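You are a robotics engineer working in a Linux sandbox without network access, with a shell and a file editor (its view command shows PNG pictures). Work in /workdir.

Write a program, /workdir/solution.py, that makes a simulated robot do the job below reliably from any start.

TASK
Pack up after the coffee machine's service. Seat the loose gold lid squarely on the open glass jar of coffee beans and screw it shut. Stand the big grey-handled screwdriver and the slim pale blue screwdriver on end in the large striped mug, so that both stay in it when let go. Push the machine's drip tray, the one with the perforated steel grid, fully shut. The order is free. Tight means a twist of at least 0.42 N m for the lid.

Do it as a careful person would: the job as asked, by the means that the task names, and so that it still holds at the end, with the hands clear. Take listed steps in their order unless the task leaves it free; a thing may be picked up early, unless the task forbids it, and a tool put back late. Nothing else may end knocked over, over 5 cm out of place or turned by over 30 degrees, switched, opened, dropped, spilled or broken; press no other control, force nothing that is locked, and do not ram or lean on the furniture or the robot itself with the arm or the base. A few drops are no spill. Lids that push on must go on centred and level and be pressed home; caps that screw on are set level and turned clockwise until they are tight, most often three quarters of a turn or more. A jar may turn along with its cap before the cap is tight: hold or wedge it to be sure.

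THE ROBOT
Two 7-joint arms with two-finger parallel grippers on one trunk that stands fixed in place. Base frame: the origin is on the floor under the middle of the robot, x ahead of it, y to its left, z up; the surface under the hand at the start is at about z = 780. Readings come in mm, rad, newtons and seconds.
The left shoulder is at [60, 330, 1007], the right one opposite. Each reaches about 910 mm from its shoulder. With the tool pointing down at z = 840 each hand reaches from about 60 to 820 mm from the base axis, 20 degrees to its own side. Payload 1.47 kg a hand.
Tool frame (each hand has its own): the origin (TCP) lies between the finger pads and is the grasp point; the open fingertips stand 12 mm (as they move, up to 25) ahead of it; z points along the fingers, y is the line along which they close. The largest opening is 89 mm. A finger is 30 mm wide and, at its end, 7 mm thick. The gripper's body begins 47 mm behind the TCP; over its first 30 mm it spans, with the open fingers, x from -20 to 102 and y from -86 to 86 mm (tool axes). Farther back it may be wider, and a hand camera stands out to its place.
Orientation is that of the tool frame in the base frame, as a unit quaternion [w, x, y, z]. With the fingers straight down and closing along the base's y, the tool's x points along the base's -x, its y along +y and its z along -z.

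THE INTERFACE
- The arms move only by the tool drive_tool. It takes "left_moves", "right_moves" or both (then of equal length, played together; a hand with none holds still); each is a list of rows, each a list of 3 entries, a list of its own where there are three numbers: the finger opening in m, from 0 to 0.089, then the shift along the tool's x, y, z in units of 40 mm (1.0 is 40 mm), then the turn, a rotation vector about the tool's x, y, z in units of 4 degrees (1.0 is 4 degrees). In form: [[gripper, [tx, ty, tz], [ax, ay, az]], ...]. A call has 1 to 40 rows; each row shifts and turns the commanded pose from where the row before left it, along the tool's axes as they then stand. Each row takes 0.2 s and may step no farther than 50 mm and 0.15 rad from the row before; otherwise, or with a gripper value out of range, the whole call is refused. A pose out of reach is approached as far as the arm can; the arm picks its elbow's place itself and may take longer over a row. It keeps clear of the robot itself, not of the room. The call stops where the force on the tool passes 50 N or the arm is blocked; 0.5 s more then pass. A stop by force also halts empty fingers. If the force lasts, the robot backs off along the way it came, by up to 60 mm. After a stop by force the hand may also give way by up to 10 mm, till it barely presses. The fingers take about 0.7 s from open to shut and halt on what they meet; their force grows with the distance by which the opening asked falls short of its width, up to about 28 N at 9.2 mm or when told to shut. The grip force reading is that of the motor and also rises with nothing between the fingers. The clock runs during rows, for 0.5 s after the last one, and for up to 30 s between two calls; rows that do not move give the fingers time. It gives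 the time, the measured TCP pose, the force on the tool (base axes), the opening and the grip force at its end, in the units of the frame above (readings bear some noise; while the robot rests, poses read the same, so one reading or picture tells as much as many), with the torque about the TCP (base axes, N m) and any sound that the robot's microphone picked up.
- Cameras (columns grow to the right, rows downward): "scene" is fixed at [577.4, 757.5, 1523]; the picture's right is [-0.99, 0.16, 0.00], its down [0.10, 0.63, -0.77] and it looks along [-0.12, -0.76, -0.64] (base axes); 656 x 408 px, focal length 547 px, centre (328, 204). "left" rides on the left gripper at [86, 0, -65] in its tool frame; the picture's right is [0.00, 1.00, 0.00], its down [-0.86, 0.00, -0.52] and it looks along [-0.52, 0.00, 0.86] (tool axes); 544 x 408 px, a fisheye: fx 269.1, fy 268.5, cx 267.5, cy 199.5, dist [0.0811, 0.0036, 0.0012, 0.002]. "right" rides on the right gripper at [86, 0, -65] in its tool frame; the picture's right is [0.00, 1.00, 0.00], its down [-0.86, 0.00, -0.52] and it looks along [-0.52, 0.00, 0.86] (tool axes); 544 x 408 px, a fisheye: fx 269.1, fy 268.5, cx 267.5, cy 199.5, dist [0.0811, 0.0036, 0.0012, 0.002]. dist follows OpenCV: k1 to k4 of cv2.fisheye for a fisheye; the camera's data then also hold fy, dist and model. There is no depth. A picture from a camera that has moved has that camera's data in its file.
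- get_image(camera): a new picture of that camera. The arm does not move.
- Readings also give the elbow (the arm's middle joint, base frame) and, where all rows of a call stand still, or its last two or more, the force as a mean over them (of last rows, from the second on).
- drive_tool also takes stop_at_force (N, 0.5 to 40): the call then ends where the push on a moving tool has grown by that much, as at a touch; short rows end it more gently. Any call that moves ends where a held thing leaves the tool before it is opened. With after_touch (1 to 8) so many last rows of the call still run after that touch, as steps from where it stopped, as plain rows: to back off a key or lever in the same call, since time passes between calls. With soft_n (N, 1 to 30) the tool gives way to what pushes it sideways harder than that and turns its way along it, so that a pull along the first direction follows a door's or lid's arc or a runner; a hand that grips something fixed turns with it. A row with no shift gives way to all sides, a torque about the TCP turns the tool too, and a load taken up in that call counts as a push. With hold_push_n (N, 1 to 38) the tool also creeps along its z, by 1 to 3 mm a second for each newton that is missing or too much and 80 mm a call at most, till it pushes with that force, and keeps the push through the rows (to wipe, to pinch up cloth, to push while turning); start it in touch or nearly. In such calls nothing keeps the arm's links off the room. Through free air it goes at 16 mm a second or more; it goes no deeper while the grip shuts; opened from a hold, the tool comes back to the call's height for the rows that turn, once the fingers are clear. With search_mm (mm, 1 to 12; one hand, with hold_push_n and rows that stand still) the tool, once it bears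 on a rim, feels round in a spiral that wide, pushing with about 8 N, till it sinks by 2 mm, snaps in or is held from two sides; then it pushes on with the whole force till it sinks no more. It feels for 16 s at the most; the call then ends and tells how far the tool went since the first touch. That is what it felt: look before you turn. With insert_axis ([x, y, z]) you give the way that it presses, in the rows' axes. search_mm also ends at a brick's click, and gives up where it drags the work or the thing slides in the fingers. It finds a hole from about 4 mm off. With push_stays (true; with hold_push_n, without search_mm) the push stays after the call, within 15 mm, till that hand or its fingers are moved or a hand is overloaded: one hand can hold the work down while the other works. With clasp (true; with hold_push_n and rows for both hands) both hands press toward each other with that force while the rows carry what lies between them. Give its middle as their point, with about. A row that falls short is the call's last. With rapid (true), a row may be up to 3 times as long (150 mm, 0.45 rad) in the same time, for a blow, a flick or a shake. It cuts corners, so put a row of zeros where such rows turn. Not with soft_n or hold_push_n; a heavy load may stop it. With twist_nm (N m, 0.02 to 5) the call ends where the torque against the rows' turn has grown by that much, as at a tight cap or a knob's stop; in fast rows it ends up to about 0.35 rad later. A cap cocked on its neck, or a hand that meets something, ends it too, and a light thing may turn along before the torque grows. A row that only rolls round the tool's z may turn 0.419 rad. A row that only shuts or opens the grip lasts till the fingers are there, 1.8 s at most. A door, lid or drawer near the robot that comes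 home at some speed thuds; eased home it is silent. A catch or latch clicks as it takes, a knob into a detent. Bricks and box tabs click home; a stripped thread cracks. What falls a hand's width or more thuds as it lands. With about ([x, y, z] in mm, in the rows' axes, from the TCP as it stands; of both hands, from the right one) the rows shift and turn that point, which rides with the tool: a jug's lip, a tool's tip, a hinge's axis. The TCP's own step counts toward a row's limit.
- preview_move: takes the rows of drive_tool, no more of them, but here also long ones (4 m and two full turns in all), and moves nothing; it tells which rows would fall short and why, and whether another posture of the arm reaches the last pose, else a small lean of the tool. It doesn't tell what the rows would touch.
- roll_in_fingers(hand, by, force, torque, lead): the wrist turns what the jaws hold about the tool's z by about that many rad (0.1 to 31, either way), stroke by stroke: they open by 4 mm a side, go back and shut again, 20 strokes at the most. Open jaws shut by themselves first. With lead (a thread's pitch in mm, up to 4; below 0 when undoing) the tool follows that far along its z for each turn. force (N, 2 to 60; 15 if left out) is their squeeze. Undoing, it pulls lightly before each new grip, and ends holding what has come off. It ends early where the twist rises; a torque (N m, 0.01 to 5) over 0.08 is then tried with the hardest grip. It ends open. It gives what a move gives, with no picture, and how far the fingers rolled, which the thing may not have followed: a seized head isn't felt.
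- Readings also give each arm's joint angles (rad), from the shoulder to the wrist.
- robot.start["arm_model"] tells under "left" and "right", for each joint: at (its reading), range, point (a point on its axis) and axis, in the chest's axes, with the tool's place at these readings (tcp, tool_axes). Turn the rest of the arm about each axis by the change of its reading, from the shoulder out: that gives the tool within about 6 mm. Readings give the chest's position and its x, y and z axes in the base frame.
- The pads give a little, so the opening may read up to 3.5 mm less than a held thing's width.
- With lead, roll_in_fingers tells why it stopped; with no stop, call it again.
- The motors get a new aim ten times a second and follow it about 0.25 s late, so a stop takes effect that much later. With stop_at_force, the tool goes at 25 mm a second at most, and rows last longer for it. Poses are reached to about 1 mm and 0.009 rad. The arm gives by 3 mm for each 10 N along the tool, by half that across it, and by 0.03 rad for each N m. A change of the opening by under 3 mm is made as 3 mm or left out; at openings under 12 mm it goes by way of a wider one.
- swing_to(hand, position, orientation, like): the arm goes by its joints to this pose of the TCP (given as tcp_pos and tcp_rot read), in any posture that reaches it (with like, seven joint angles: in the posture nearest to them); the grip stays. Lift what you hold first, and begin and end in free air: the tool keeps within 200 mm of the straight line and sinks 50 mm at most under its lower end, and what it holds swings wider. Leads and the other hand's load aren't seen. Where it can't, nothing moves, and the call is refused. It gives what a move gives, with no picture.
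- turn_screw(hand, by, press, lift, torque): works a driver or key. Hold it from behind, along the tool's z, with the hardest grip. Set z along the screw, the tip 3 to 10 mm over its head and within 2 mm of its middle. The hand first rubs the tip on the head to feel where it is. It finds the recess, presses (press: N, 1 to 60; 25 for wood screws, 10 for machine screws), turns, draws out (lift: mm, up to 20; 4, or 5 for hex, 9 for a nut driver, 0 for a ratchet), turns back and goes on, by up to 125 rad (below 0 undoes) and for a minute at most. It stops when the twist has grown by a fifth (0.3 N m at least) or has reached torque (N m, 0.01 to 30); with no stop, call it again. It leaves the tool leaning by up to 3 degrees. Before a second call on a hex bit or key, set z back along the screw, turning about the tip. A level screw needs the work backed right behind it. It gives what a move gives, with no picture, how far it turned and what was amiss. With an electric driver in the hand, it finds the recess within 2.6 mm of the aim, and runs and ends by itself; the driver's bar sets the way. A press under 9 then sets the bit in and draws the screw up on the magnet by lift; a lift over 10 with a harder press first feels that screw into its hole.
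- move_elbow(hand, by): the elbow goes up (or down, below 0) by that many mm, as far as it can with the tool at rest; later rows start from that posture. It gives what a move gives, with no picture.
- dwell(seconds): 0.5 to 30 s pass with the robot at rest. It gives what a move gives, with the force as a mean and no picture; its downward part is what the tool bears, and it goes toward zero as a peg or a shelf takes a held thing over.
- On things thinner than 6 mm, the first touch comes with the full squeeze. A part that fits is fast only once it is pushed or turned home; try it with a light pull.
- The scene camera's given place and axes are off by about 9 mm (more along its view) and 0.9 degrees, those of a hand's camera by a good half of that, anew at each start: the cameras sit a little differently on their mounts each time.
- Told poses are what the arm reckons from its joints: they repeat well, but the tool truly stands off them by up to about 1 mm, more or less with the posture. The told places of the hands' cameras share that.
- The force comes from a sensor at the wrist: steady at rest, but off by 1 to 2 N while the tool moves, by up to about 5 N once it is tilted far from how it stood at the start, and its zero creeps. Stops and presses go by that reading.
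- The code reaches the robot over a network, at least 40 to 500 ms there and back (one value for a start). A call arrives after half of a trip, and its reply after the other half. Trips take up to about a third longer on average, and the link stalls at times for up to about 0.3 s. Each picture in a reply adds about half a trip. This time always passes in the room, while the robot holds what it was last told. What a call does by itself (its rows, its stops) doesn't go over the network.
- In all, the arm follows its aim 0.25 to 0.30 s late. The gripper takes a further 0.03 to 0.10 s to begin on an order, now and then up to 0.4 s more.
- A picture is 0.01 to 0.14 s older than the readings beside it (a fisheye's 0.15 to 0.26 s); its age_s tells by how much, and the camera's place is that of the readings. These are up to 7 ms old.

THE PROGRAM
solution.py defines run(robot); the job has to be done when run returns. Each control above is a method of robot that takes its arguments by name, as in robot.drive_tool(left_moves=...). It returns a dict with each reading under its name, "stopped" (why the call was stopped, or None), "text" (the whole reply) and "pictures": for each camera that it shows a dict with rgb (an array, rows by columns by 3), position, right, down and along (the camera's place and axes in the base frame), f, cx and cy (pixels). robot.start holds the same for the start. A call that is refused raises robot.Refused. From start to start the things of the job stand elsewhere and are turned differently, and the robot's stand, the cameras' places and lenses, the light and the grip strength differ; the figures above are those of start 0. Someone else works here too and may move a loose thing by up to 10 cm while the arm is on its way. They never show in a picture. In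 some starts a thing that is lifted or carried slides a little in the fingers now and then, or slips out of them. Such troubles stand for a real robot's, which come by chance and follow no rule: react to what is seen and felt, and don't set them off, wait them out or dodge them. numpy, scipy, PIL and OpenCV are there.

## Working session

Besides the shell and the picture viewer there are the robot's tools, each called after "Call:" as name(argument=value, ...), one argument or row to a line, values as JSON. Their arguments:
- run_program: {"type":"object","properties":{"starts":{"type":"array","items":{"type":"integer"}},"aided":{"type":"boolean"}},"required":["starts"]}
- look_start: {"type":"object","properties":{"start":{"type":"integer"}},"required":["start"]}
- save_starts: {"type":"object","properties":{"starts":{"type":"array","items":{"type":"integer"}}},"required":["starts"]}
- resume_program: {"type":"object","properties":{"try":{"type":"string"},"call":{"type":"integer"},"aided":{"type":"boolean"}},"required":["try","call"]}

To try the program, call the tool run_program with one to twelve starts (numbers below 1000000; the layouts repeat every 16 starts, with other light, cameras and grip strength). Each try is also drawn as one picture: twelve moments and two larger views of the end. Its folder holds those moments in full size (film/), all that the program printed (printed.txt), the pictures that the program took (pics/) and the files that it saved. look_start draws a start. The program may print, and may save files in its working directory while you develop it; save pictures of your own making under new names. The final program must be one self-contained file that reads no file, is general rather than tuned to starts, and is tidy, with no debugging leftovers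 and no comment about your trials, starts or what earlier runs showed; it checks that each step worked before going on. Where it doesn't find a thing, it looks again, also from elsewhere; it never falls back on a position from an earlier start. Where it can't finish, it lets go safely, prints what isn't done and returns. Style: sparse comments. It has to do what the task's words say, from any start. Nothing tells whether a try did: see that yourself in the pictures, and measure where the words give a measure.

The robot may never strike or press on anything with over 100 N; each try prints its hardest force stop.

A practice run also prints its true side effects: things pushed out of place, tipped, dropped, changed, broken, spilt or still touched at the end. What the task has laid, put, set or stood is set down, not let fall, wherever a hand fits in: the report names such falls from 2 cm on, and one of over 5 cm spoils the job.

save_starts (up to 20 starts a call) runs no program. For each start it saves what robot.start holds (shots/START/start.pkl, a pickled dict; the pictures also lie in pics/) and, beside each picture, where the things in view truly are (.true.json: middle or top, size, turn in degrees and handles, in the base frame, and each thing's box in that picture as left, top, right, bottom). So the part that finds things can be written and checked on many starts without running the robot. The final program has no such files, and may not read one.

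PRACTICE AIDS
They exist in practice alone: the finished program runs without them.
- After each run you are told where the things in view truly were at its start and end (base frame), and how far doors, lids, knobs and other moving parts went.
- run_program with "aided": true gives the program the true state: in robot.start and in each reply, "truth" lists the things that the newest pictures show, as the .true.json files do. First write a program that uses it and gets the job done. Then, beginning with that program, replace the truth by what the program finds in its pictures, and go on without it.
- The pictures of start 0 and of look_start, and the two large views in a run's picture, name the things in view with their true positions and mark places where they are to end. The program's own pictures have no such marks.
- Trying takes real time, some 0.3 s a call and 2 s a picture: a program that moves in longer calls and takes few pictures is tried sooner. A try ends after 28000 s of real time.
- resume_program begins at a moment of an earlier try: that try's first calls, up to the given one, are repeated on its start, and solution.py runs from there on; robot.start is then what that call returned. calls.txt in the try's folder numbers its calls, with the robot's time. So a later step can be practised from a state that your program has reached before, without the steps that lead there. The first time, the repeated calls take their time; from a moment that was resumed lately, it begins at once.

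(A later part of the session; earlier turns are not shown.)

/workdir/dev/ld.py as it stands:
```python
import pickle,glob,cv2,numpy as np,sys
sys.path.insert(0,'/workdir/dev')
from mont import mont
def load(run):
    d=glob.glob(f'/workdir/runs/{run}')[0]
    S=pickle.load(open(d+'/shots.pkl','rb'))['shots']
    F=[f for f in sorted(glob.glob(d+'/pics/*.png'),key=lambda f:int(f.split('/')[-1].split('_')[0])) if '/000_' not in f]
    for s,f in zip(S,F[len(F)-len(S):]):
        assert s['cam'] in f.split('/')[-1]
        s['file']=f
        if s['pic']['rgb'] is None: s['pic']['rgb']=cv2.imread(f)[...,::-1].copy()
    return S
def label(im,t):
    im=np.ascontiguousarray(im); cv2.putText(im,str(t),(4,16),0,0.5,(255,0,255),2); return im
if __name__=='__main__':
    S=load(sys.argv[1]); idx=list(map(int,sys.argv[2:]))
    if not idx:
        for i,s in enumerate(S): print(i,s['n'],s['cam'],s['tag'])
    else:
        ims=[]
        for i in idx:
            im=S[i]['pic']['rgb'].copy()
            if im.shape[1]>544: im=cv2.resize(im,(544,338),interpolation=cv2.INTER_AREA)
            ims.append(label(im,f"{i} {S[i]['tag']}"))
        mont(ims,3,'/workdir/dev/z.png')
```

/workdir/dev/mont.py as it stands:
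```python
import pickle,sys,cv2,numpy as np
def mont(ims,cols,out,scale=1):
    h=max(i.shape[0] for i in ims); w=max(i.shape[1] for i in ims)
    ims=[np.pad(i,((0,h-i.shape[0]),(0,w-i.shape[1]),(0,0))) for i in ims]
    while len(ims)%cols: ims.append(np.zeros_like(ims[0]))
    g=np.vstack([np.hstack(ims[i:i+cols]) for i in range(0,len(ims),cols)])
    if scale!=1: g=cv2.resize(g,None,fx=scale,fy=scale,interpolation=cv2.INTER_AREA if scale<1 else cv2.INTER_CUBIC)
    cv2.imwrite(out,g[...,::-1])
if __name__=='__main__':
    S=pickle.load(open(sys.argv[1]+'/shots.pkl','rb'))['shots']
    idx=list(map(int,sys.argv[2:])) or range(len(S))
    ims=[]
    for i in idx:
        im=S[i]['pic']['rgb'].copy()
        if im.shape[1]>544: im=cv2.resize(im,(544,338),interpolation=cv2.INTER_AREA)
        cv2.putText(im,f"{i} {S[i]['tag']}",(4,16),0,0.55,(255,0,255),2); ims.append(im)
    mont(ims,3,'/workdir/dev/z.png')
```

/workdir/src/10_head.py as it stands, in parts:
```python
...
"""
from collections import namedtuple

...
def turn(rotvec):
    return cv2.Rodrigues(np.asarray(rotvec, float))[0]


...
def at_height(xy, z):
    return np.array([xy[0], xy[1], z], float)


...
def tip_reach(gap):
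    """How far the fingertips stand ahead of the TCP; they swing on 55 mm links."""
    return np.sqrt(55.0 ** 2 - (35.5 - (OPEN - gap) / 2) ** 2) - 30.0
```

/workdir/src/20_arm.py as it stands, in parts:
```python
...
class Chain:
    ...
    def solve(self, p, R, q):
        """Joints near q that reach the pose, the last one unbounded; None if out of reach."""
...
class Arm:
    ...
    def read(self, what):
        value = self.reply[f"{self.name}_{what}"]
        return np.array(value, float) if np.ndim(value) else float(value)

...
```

View /workdir/dev/z.png

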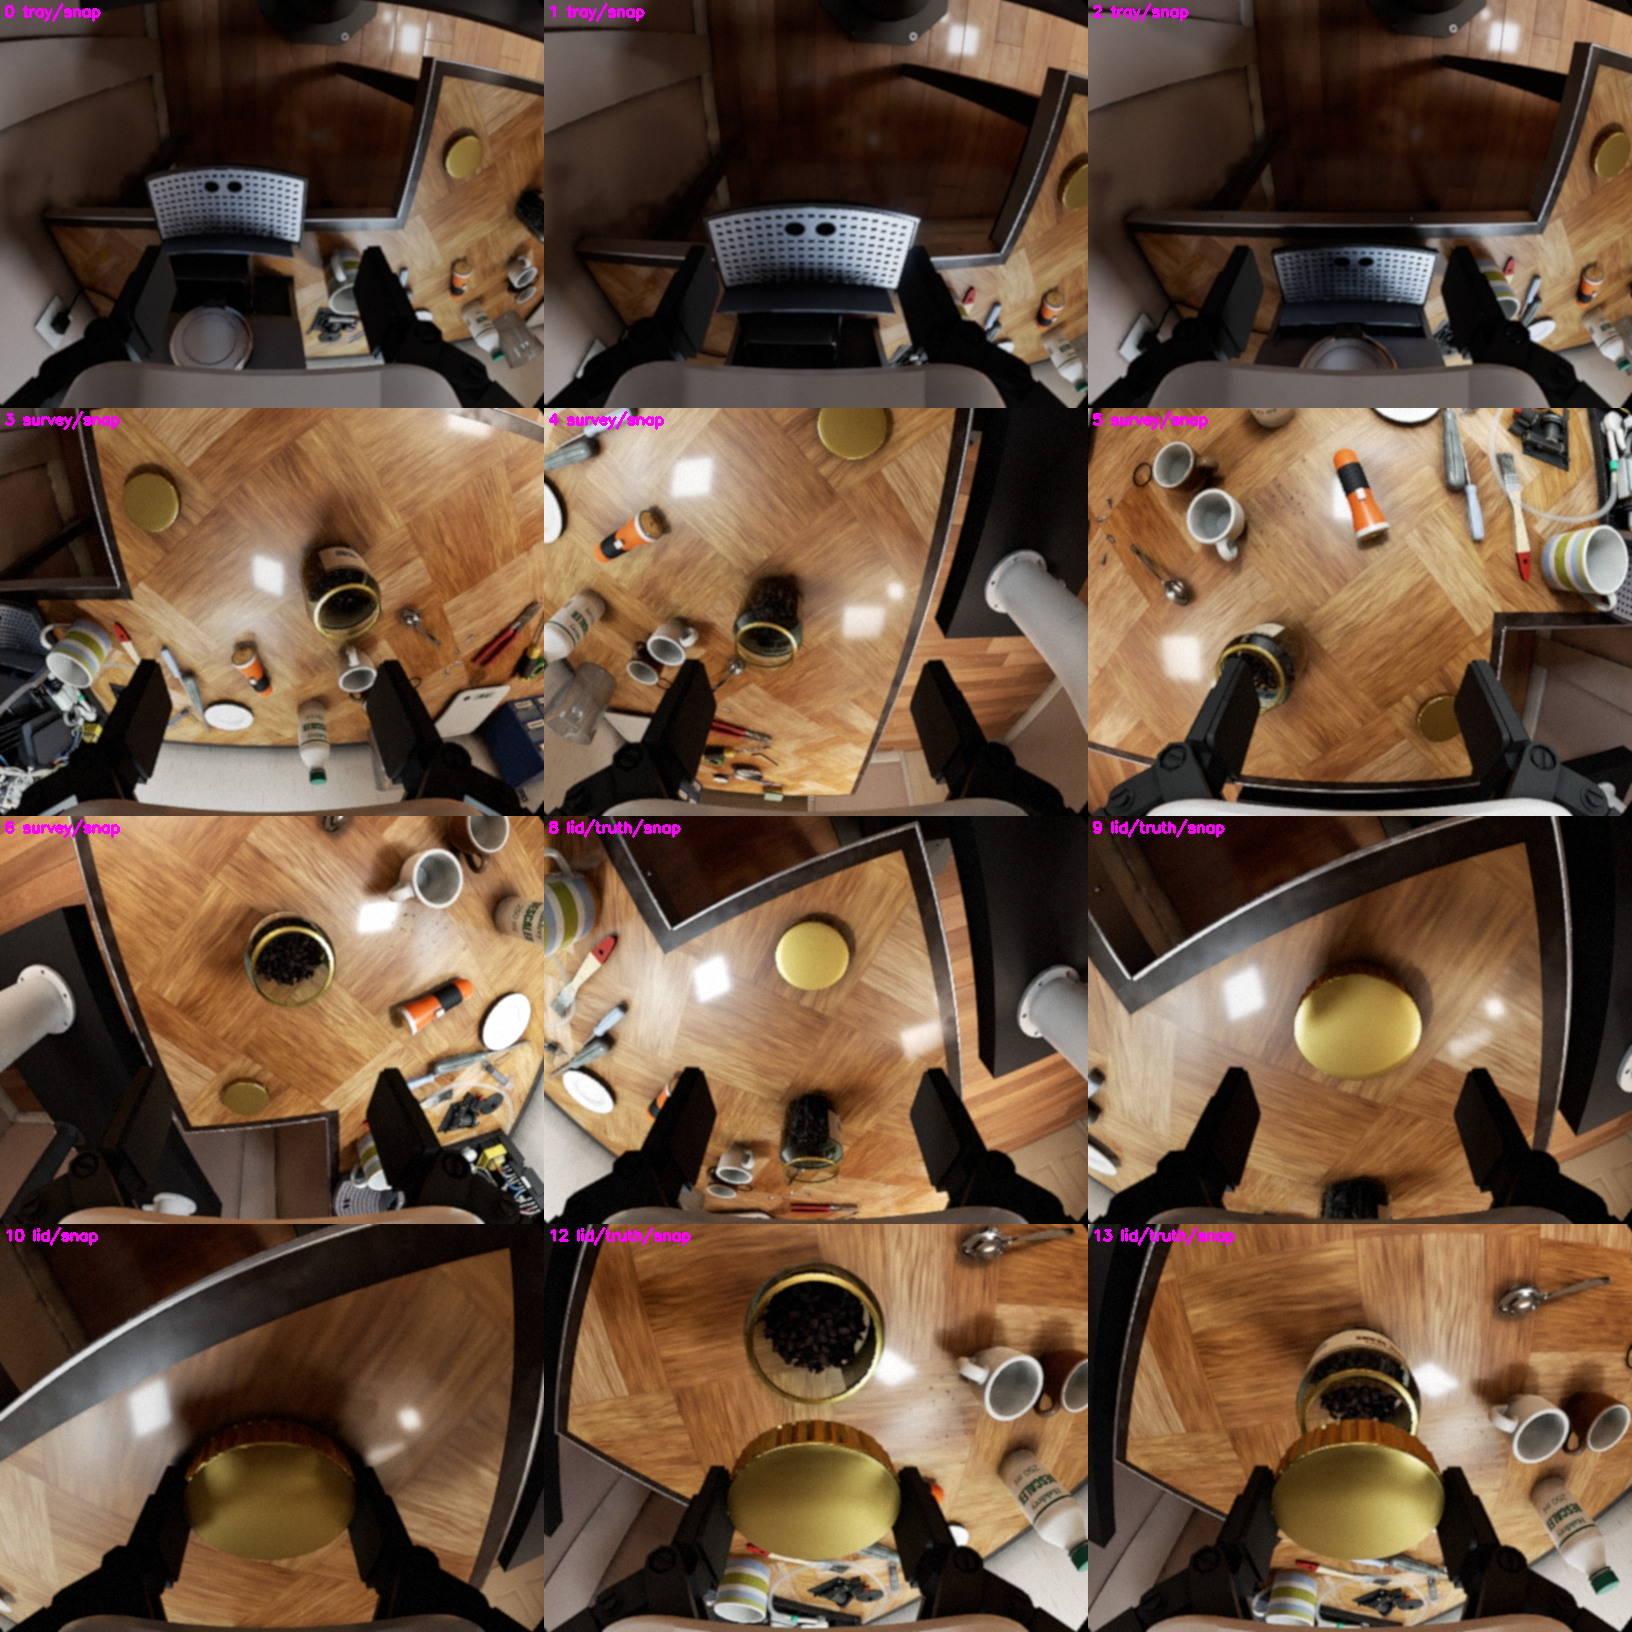

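```bash
cd /workdir && python3 - <<'E'
import sys; sys.path.insert(0,'dev')
from ld import *
S=load('010_start2')
print({k:(v if k!='rgb' else v.shape) for k,v in S[3]['pic'].items()})
print(S[3]['state'].keys())
print(S[3]['truth'][:3])
d=pickle.load(open('shots/2/start.pkl','rb')); print(d.keys()); print({k:(v if k!='rgb' else v.shape) for k,v in d['pictures']['left'].items()})
print(d['arm_model']['left'])
E
python3 dev/ld.py 010_start2 15 16 17 18 24 25 26 27 28 30 31 33
```

```text
{'position': array([ 307.5,  260.3, 1097.4]), 'right': array([-0.0012,  1.    , -0.0034]), 'down': array([0.8086, 0.003 , 0.5884]), 'along': array([ 0.5884, -0.002 , -0.8086]), 'f': 269.1, 'cx': 267.5, 'cy': 199.5, 'fy': 268.5, 'dist': array([0.0811, 0.0036, 0.0012, 0.002 ]), 'model': 'fisheye', 'age_s': 0.219, 'rgb': (408, 544, 3)}
dict_keys(['stopped', 'time_s', 'left_tcp_pos', 'left_tcp_rot', 'left_ft_force', 'left_ft_torque', 'left_finger_gap', 'left_grip_force', 'left_joint angles', 'left_elbow', 'right_tcp_pos', 'right_tcp_rot', 'right_ft_force', 'right_ft_torque', 'right_finger_gap', 'right_grip_force', 'right_joint angles', 'right_elbow', "left joints allow a turn about the tool's z of", 'chest position', 'chest axes'])
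[{'name': 'bean jar', 'centre': [473.0, 342.0, 839.0], 'size': [84.0, 84.0, 118.0], 'yaw': -176.0, 'tilt': 0, 'foot_top_z': [780.0, 898.0]}, {'name': 'grey screwdriver', 'centre': [799.0, 120.0, 791.0], 'size': [219.0, 24.0, 21.0], 'yaw': -178.0, 'tilt': 0, 'foot_top_z': [780.0, 801.0]}, {'name': 'striped mug', 'centre': [586.0, -59.0, 825.0], 'size': [113.0, 80.0, 91.0], 'yaw': -149.0, 'tilt': 0, 'foot_top_z': [780.0, 871.0]}]
dict_keys(['stopped', 'text', 'time_s', 'left_tcp_pos', 'left_tcp_rot', 'left_ft_force', 'left_ft_torque', 'left_finger_gap', 'left_grip_force', 'left_joint angles', 'left_elbow', 'right_tcp_pos', 'right_tcp_rot', 'right_ft_force', 'right_ft_torque', 'right_finger_gap', 'right_grip_force', 'right_joint angles', 'right_elbow', 'chest position', 'chest axes', 'pictures', 'arm_model'])
{'position': array([ 257.5,  185.2, 1243.6]), 'right': array([-8.e-04,  1.e+00, -3.e-04]), 'down': array([8.554e-01, 8.000e-04, 5.180e-01]), 'along': array([ 5.180e-01,  2.000e-04, -8.554e-01]), 'f': 269.1, 'cx': 267.5, 'cy': 199.5, 'fy': 268.5, 'dist': array([0.0811, 0.0036, 0.0012, 0.002 ]), 'model': 'fisheye', 'age_s': 0.241, 'rgb': (408, 544, 3)}
{'at': [0.85748, -0.47909, -0.25674, 1.86192, -0.11938, 1.74358, -2.53317], 'range': [[-3.05433, 3.05433], [-2.02458, 2.05949], [-3.05433, 3.05433], [-0.05236, 3.15905], [-3.05433, 3.05433], [-1.65806, 3.10669], [-3.05433, 3.05433]], 'point': [[60.0, 330.0, 0.0], [60.0, 330.0, 0.0], [-28.4, 432.2, 260.0], [11.2, 406.8, 283.4], [282.4, 229.2, 418.3], [282.4, 229.2, 418.3], [344.9, 185.8, 321.3]], 'axis': [[0.0, 0.0, -1.0], [0.7562, 0.6543, 0.0], [0.3017, -0.3486, -0.8874], [0.584, 0.8032, -0.117], [-0.8085, 0.5627, -0.1725], [0.5712, 0.8208, 0.0003], [-0.0007, 0.0001, 1.0]], 'slides': [False, False, False, False, False, False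, False], 'tcp': [345.0, 185.8, 171.5], 'tool_axes': [[-1.0, -0.0005, -0.0007], [-0.0005, 1.0, -0.0001], [0.0007, -0.0001, -1.0]]}
```

View /workdir/dev/z.png

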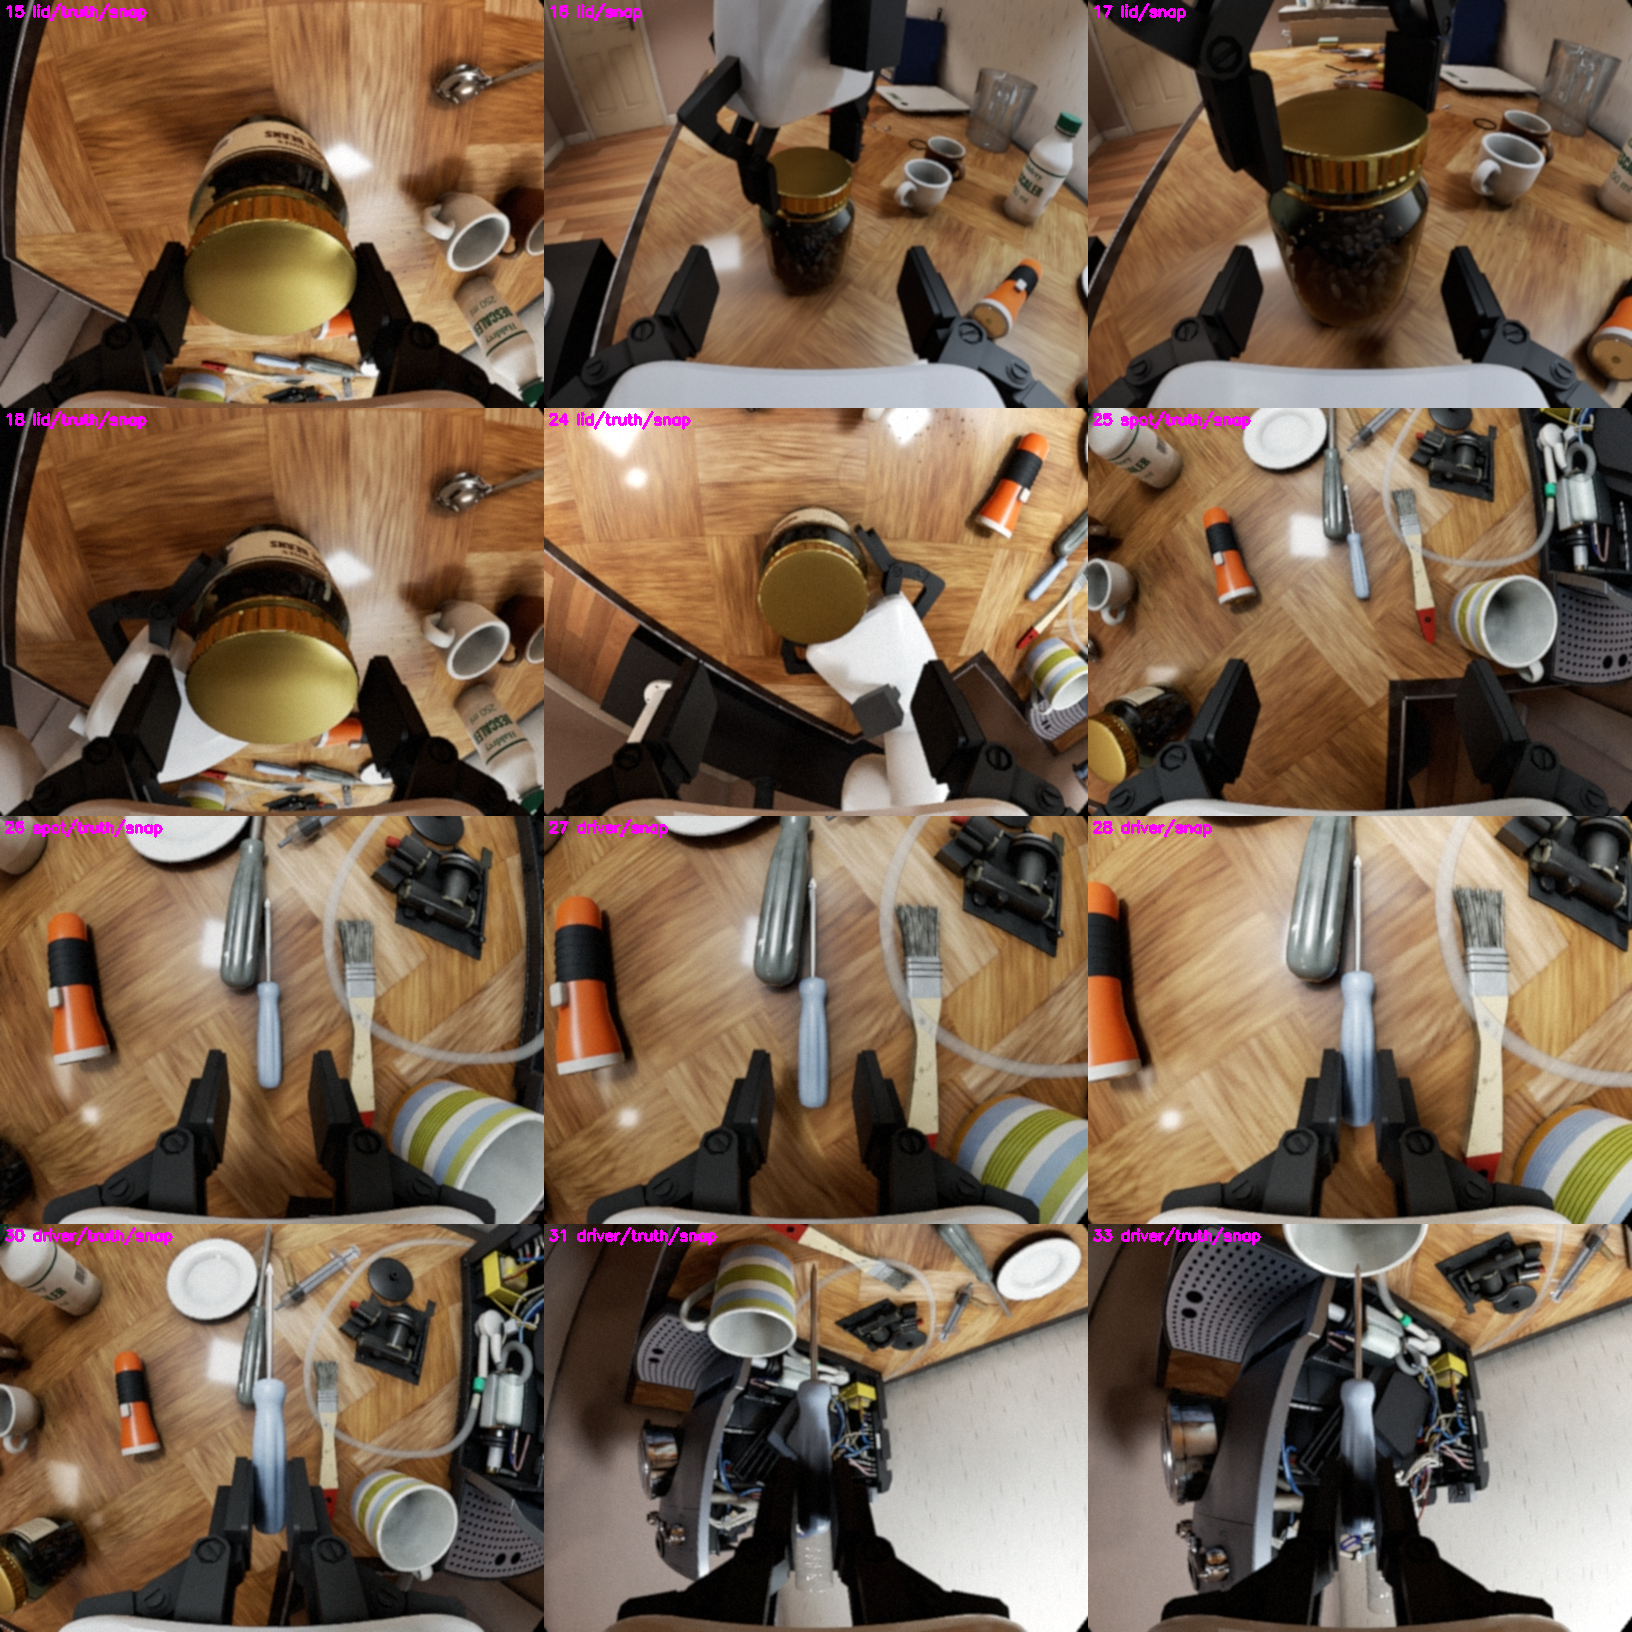

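```bash
cd /workdir && cat > src/25_hand.py <<'E'
# ---------------------------------------------------------------- the gripper's shape

def hand_boxes(gap):
    """The gripper as boxes in the tool frame, each a pair of opposite corners."""
    half, tip = gap / 2, tip_reach(gap)
    knuckle = 0.37 * gap + 53
    finger = [((-15, half, tip - 16), (15, half + 8, tip)),
              ((-15, half, tip - 42), (15, half + 17, tip - 16)),
              ((-16, half + 4, tip - 58), (16, half + 26, tip - 36)),
              ((-16, min(half + 10, 30), -76), (16, knuckle, tip - 52))]
    body = [((-26, -52, -75), (26, 52, -47)),
            ((-38, -52, -150), (38, 52, -75)),
            ((-58, -25, -122), (-35, 25, -80)),
            ((-42, -42, -215), (42, 42, -150)),
            ((30, -10, -120), (75, 10, -85)),
            ((70, -16, -100), (105, 16, -58))]
    finger = np.array(finger, float)
    return np.concatenate([finger, finger * [1, -1, 1], body])


def box_points(box, spacing):
    sides = [np.linspace(a, b, int(abs(b - a) / spacing) + 2) for a, b in zip(*box)]
    return np.stack(np.meshgrid(*sides), -1).reshape(-1, 3)


E
cat > src/30_view.py <<'E'
# ---------------------------------------------------------------- pictures

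class View:
    """A hand camera's picture. mount is the camera's true pose relative to its told one."""

    def __init__(self, picture, hand, gap, mount):
        self.rgb = picture["rgb"].astype(np.float32)
        self.focus = np.array([picture["f"], picture["fy"]])
        self.middle = np.array([picture["cx"], picture["cy"]])
        self.dist = np.r_[picture["dist"][::-1], 1.0]
        axes = np.column_stack([picture[k] for k in ("right", "down", "along")])
        self.told = np.array(picture["position"], float), Rotation.from_matrix(axes).as_matrix()
        self.hand, self.gap = hand, gap
        self.remount(mount)

    def pose(self, mount):
        return self.told[0] + self.told[1] @ mount[:3], self.told[1] @ turn(mount[3:6] / 500)

    def remount(self, mount):
        self.eye, self.axes = self.pose(mount)
        p, R = self.hand
        self.free = np.zeros(self.rgb.shape[:2], np.uint8)
        self.free[2:-2, 2:-2] = 1
        for box in hand_boxes(self.gap)[:9]:
            outline = self.pixels(box_points(box, 15.0) @ R.T + p).astype(np.int32)
            cv2.fillConvexPoly(self.free, cv2.convexHull(outline), 0)
        self.free = cv2.erode(self.free, np.ones((5, 5), np.uint8))

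    def pixels(self, points):
        c = (points - self.eye) @ self.axes
        off = np.hypot(c[..., 0], c[..., 1]) + 1e-9
        angle = np.minimum(np.arctan2(off, c[..., 2]), 1.5)
        scale = angle * np.polyval(self.dist, angle ** 2) / off
        return (self.middle + self.focus * c[..., :2] * scale[..., None]).astype(np.float32)

    def sample(self, points):
        """Colours at a 2-D array of points, and whether the picture shows each."""
        uv = self.pixels(points)
        return (cv2.remap(self.rgb, uv, None, cv2.INTER_CUBIC, borderMode=cv2.BORDER_REPLICATE),
                cv2.remap(self.free, uv, None, cv2.INTER_NEAREST) > 0)


def level_grid(centre, half, step):
    """A level square of points; rows run along y and columns along x."""
    span = np.arange(-round(half / step), round(half / step) + 1) * step
    x, y = np.meshgrid(span, span)
    return np.stack([x, y, 0 * x], -1) + centre


def blur(image, sigma):
    return cv2.GaussianBlur(np.asarray(image, np.float32), (0, 0), sigma)


def grain(view, grid):
    """The bench's texture seen from straight above, evened out in brightness and contrast."""
    rgb, shown = view.sample(grid)
    shade = np.log(np.maximum(rgb.mean(-1), 0) + 10)
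    detail = blur(shade, 0.8) - blur(shade, 4.0)
    sight = view.eye - grid
    steep = sight[..., 2] > 0.55 * np.linalg.norm(sight, axis=-1)
    return detail / np.sqrt(blur(detail ** 2, 6.0) + 2e-4), shown & steep


def peak(score):
    """Where a score map peaks (column, row), to a fraction, and its curvature there."""
    _, _, _, (c, r) = cv2.minMaxLoc(score)
    if not (0 < r < score.shape[0] - 1 and 0 < c < score.shape[1] - 1):
        return None
    s = score[r - 1:r + 2, c - 1:c + 2].astype(float)
    mixed = (s[0, 2] + s[2, 0] - s[0, 0] - s[2, 2]) / 4
    bend = np.array([[2 * s[1, 1] - s[1, 0] - s[1, 2], mixed], [mixed, 2 * s[1, 1] - s[0, 1] - s[2, 1]]])
    if np.linalg.eigvalsh(bend)[0] < 0.004:
        return None
    return np.array([c, r]) + np.linalg.solve(bend, [(s[1, 2] - s[1, 0]) / 2, (s[2, 1] - s[0, 1]) / 2]), bend


def matches(first, second, grid, reach):
    """Bench spots in two grain pictures that show the same, with a weight matrix for each."""
    (a, a_shown), (b, b_shown), half = first, second, 18
    step = grid[0, 1, 0] - grid[0, 0, 0]
    usable = cv2.erode((a_shown & b_shown).astype(np.uint8), np.ones((2 * half + 1,) * 2, np.uint8))
    found, wide = [], half + reach
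    for r in range(wide, len(grid) - wide, 22):
        for c in range(wide, len(grid) - wide, 22):
            if usable[r, c]:
                score = cv2.matchTemplate(b[r - wide:r + wide + 1, c - wide:c + wide + 1],
                                          a[r - half:r + half + 1, c - half:c + half + 1], cv2.TM_CCOEFF_NORMED)
                top = peak(score) if score.max() > 0.6 else None
                if top:
                    shift = np.r_[(top[0] - reach) * step, 0]
                    found.append((grid[r, c], grid[r, c] + shift, np.linalg.cholesky(top[1] / 0.1).T))
    return found


def calibrate(views, centre):
    """The camera's mount and the bench's height that make the views agree on the wood grain."""
    expected = np.r_[np.zeros(6), centre[2]]
    guess = expected.copy()
    for reach in (18, 6, 3):
        grid = level_grid(at_height(centre, guess[6]), 330, 1.25)
        grains = [grain(view, grid) for view in views]
        links = []
        for i, j in combinations(range(len(views)), 2):
            found = matches(grains[i], grains[j], grid, reach)
            if found:
                a, b, weight = map(np.array, zip(*found))
                links.append((i, j, (a - views[i].eye) @ views[i].axes, (b - views[j].eye) @ views[j].axes, weight))

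        def misses(x):
            poses = [view.pose(x) for view in views]

            def spots(k, rays):
                rays = rays @ poses[k][1].T
                return poses[k][0][:2] + rays[:, :2] * ((x[6] - poses[k][0][2]) / rays[:, 2:])
            return np.concatenate([(x - expected) / 8] + [
                np.einsum("nij,nj->ni", weight, spots(i, a) - spots(j, b)).ravel() for i, j, a, b, weight in links])

        for scale in (4.0, 0.7):
            fit = least_squares(misses, guess, loss="cauchy", f_scale=scale)
            guess = fit.x
        for view in views:
            view.remount(guess[:6])
    agreeing = int(np.sum(np.abs(fit.fun[7:]) < 1.0)) // 2
    return guess[:6], guess[6], agreeing


E
sed -i 's/^from collections import namedtuple/from collections import namedtuple\nfrom itertools import combinations/' src/10_head.py
cat > dev/lib.py <<'E'
import sys,glob,time; sys.path.insert(0,'/workdir/dev')
from ld import *
for f in sorted(glob.glob('/workdir/src/[1-7]*.py')): exec(compile(open(f).read(),f,'exec'))
np.set_printoptions(precision=2,suppress=True,linewidth=160)
def mkview(s,mount=np.zeros(6)):
    st=s['state']; h=s['cam']; w,x,y,z=st[h+'_tcp_rot']
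    return View(s['pic'],(np.array(st[h+'_tcp_pos']),Rotation.from_quat([x,y,z,w]).as_matrix()),st[h+'_finger_gap'],mount)
def tr(s,name):
    for t in s['truth'] or []:
        if t['name']==name and (name!='lid' or max(t['size'])>60): return t
def u8(a): return np.clip(a,0,255).astype(np.uint8)
def dbg(*a): pass
E
cat > dev/t.py <<'E'
from lib import *
for run in ['008_start0']+['010_start%d'%k for k in (1,2,3,5,6,10)]:
    S=load(run); V=[mkview(s) for s in S if 'survey' in s['tag']]
    t=time.process_time(); r=calibrate(V,np.array([480,260,780.])); print(run,r,round(time.process_time()-t,1))
    if run=='010_start2':
        ims=[]
        for i in (3,10,26,28):
            v=mkview(S[i],r[0]); im=v.rgb.copy(); im[v.free==0]=im[v.free==0]*0.8+[0,50,0]; ims.append(u8(im*1.3))
        g=level_grid(np.array([480,260,r[1]]),330,1.25)
        for v in V[:2]:
            a,sh=grain(v,g); ims.append(u8(np.dstack([a*sh*50+128]*3))[60:468])
        mont(ims,3,'/workdir/dev/z.png')
E
cd dev && python3 t.py
```

```text
008_start0 (array([0.85, 0.83, 1.27, 1.27, 0.55, 1.72]), np.float64(777.4263866055112), 856) 2.9
010_start1 (array([-0.44, -5.34,  2.08, -1.97,  0.8 , -1.84]), np.float64(779.597620426843), 908) 2.7
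010_start2 (array([-1.37,  1.83, -0.76, -0.27,  2.32, -3.77]), np.float64(781.1148728554545), 812) 2.5
010_start3 (array([ 0.8 , -1.01, 21.46, -1.56, -2.52, -0.25]), np.float64(777.0910601240913), 895) 2.8
010_start5 (array([  2.87,   5.58, -12.19,  -0.42,  -1.24,   0.41]), np.float64(784.9008341120182), 780) 3.1
010_start6 (array([ 7.8 ,  4.52, -0.05,  0.28,  0.51, -1.31]), np.float64(781.4593146090032), 699) 3.0
010_start10 (array([-2.89, -1.93, -2.63, -1.83, -3.47,  0.18]), np.float64(779.879669513846), 629) 3.3
```

View /workdir/dev/z.png

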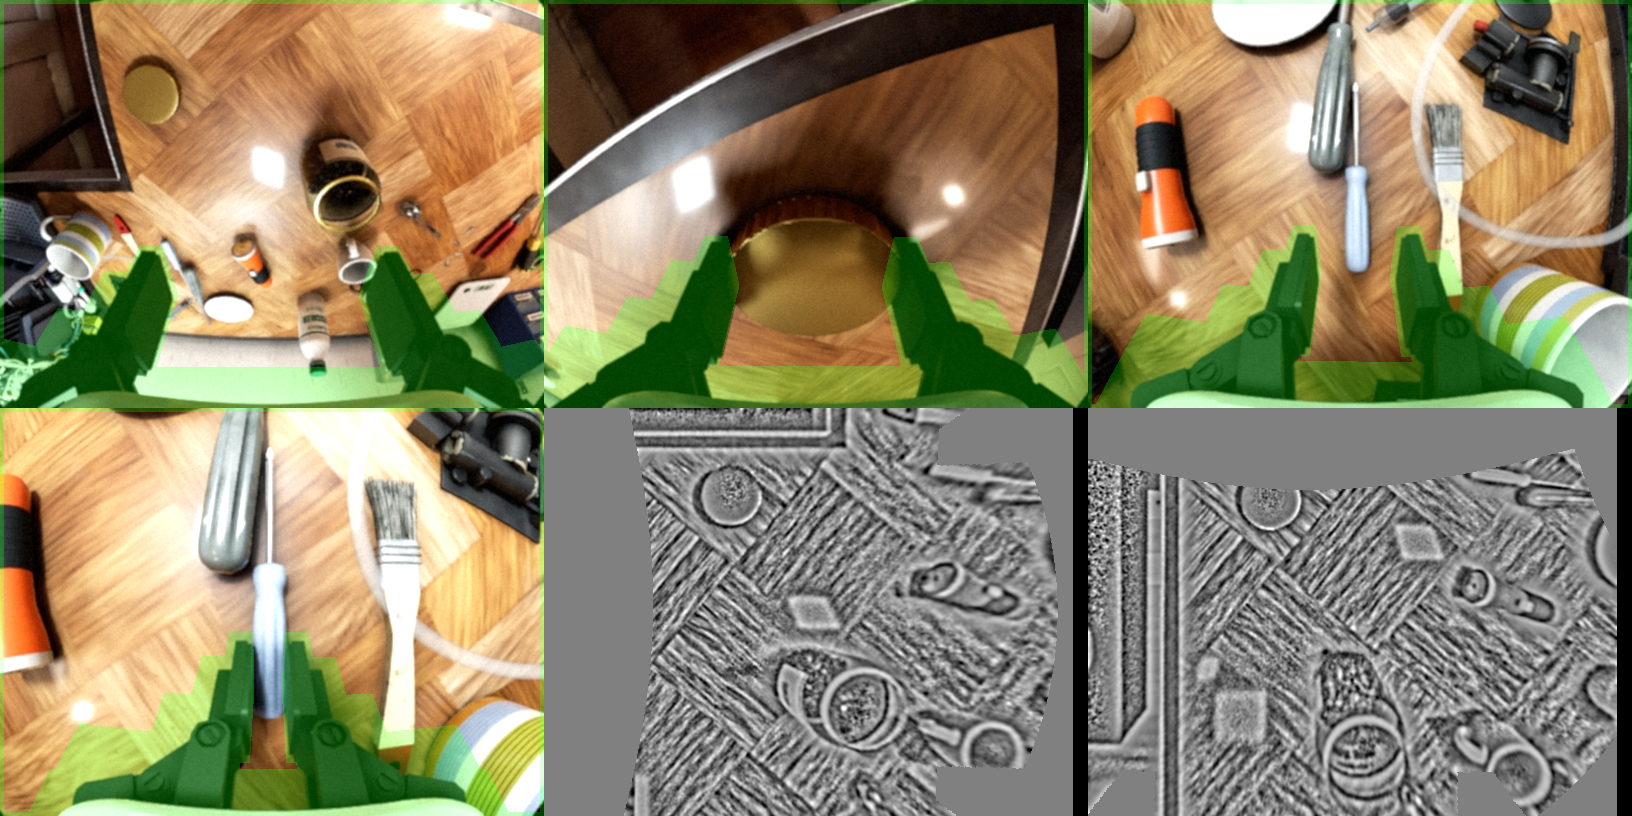

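```bash
cd /workdir && python3 - <<'E'
s=open('src/30_view.py').read()
a=s.index('def calibrate')
s=s[:a]+'''def calibrate(views, centre):
    """The camera's mount that makes the views agree on the wood grain round a spot on the bench."""
    mount, grid = np.zeros(6), level_grid(centre, 330, 1.25)
    for view in views:
        view.remount(mount)
    for reach in (24, 4):
        grains = [grain(view, grid) for view in views]
        links = []
        for i, j in combinations(range(len(views)), 2):
            found = matches(grains[i], grains[j], grid, reach)
            if found:
                a, b, weight = map(np.array, zip(*found))
                links.append((i, j, (a - views[i].eye) @ views[i].axes, (b - views[j].eye) @ views[j].axes, weight))

        def misses(x):
            poses = [view.pose(x) for view in views]

            def spots(k, rays):
                rays = rays @ poses[k][1].T
                return poses[k][0][:2] + rays[:, :2] * ((centre[2] - poses[k][0][2]) / rays[:, 2:])
            return np.concatenate([x / 8] + [
                np.einsum("nij,nj->ni", weight, spots(i, a) - spots(j, b)).ravel() for i, j, a, b, weight in links])

        for scale in (5.0, 0.7):
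            fit = least_squares(misses, mount, loss="cauchy", f_scale=scale)
            mount = fit.x
        for view in views:
            view.remount(mount)
    dbg("calibration", mount, np.median(np.abs(fit.fun[6:])), len(fit.fun) // 2)
    return mount, int(np.sum(np.abs(fit.fun[6:]) < 1.0)) // 2


'''
open('src/30_view.py','w').write(s)
E
cat > dev/t.py <<'E'
from lib import *
import lib
lib.dbg=print
ims=[]; M={}
for run in ['008_start0']+['010_start%d'%k for k in (1,2,3,5,6,10)]:
    S=load(run); V=[mkview(s) for s in S if 'survey' in s['tag']]
    t=time.process_time(); r=calibrate(V,np.array([480,260,780.])); print(run,r,round(time.process_time()-t,1)); M[run]=r[0]
    L=[s for s in S if s['cam']=='left' and s['tag'].startswith('lid')]
    lid=np.array(tr(L[1],'lid')['centre']); jar=np.array(tr(L[5],'bean jar')['centre'])
    def tile(s,c,rs):
        v=mkview(s,r[0]); g=level_grid(c,50,0.45); im=u8(v.sample(g)[0])
        for rr in rs:
            for a in np.radians(np.arange(0,360,20)): cv2.circle(im,(int(round(111+rr/0.45*np.cos(a))),int(round(111+rr/0.45*np.sin(a)))),1,(255,0,255),-1)
        return im
    hp=np.array(L[4]['state']['left_tcp_pos'])
    ims+=[tile(S[3],at_height(lid,795),[35]),tile(L[1],at_height(lid,795),[35]),tile(L[2],at_height(lid,795),[35]),tile(L[4],hp-[0,0,5.8],[35]),tile(S[3],at_height(jar,898),[33]),tile(S[6],at_height(jar,898),[33]),tile(L[5],at_height(jar,898),[33])]
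mont(ims,7,'/workdir/dev/z.png'); pickle.dump(M,open('/workdir/dev/mounts.pkl','wb'))
E
cd dev && python3 t.py
```

```text
calibration [0.93 1.88 1.29 1.36 0.3  2.1 ] 0.2429307107278477 898
008_start0 (array([0.93, 1.88, 1.29, 1.36, 0.3 , 2.1 ]), 834) 1.6
calibration [-0.39 -5.15  2.09 -1.94  0.73 -1.79] 0.22826339945911744 973
010_start1 (array([-0.39, -5.15,  2.09, -1.94,  0.73, -1.79]), 915) 1.4
calibration [-1.38  1.36 -0.74 -0.32  2.38 -3.92] 0.2553984887303368 862
010_start2 (array([-1.38,  1.36, -0.74, -0.32,  2.38, -3.92]), 816) 1.2
calibration [ 0.87  0.16 21.12 -1.54 -2.77  0.16] 0.2362671213391216 956
010_start3 (array([ 0.87,  0.16, 21.12, -1.54, -2.77,  0.16]), 880) 1.2
calibration [  2.78   3.53 -12.37  -0.64  -0.79  -0.42] 0.31718988957505356 919
010_start5 (array([  2.78,   3.53, -12.37,  -0.64,  -0.79,  -0.42]), 808) 1.8
calibration [ 7.76  4.05 -0.02  0.42  0.69 -1.58] 0.4238905690215349 886
010_start6 (array([ 7.76,  4.05, -0.02,  0.42,  0.69, -1.58]), 717) 1.8
calibration [-2.86 -1.82 -2.59 -1.74 -3.51  0.15] 0.605934271344242 898
010_start10 (array([-2.86, -1.82, -2.59, -1.74, -3.51,  0.15]), 630) 1.9
```

View /workdir/dev/z.png

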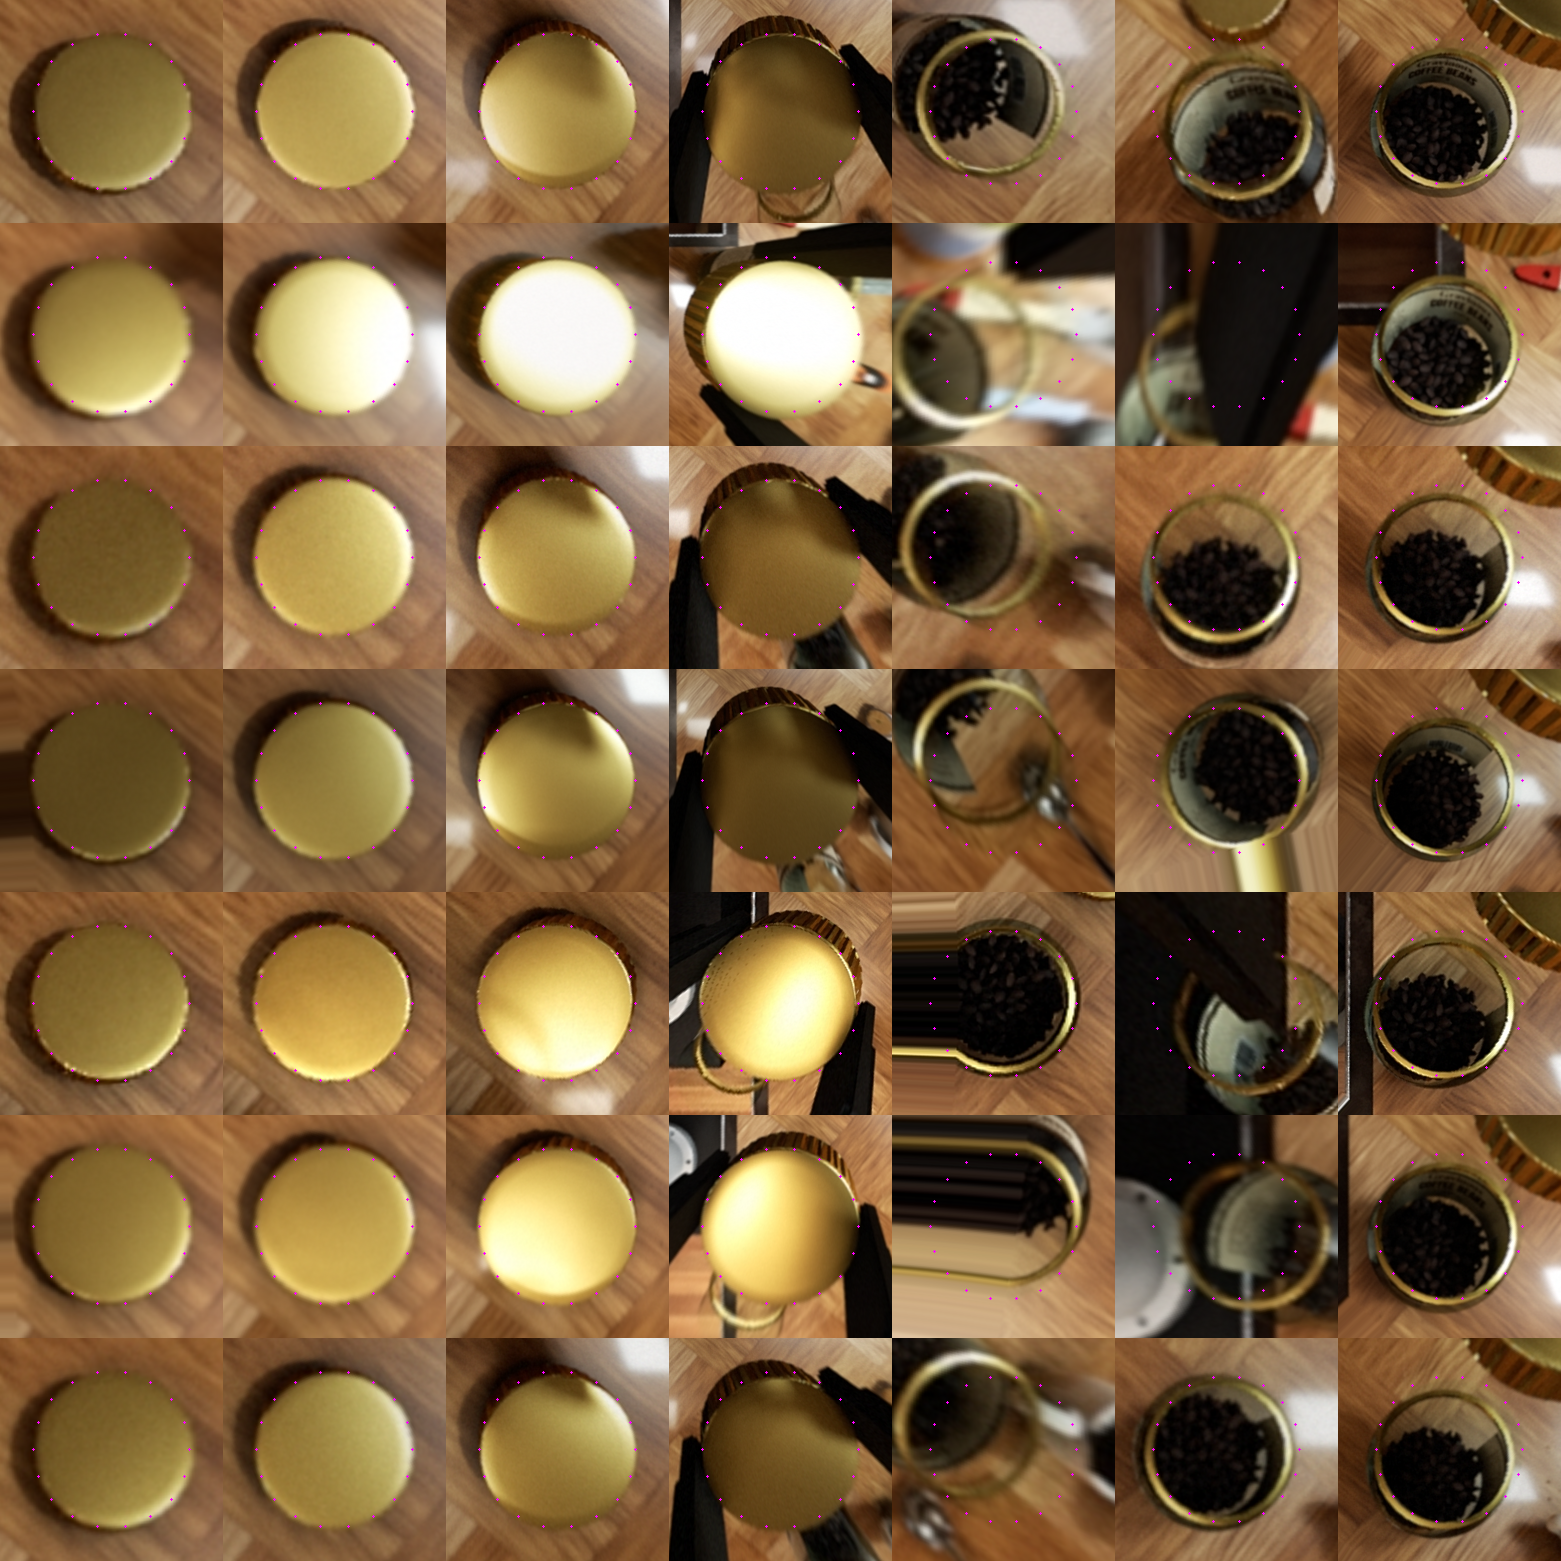

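```bash
cd /workdir && cat > dev/t.py <<'E'
from lib import *
M=pickle.load(open('/workdir/dev/mounts.pkl','rb'))
ims=[]
for run in ['008_start0']+['010_start%d'%k for k in (1,2,10)]:
    S=load(run)
    L=[s for s in S if s['cam']=='left' and s['tag'].startswith('lid')]
    jar=np.array(tr(L[5],'bean jar')['centre'])
    def tile(s,c,rs):
        v=mkview(s,M[run]); g=level_grid(c,48,0.25); im=u8(255*(np.maximum(v.sample(g)[0],0)/255)**0.7)
        for rr in rs:
            for a in np.radians(np.arange(0,360,20)): cv2.circle(im,(int(round(192+rr/0.25*np.cos(a))),int(round(192+rr/0.25*np.sin(a)))),1,(255,0,255),-1)
        return im
    z=885
    ims+=[tile(S[3],at_height(jar,z),[33]),tile(S[4],at_height(jar,z),[33]),tile(L[5],at_height(jar,z),[33]),tile(L[6],at_height(jar,z),[33])]
mont(ims,4,'/workdir/dev/z.png')
E
cd dev && python3 t.py
```

```text
(no output)
```

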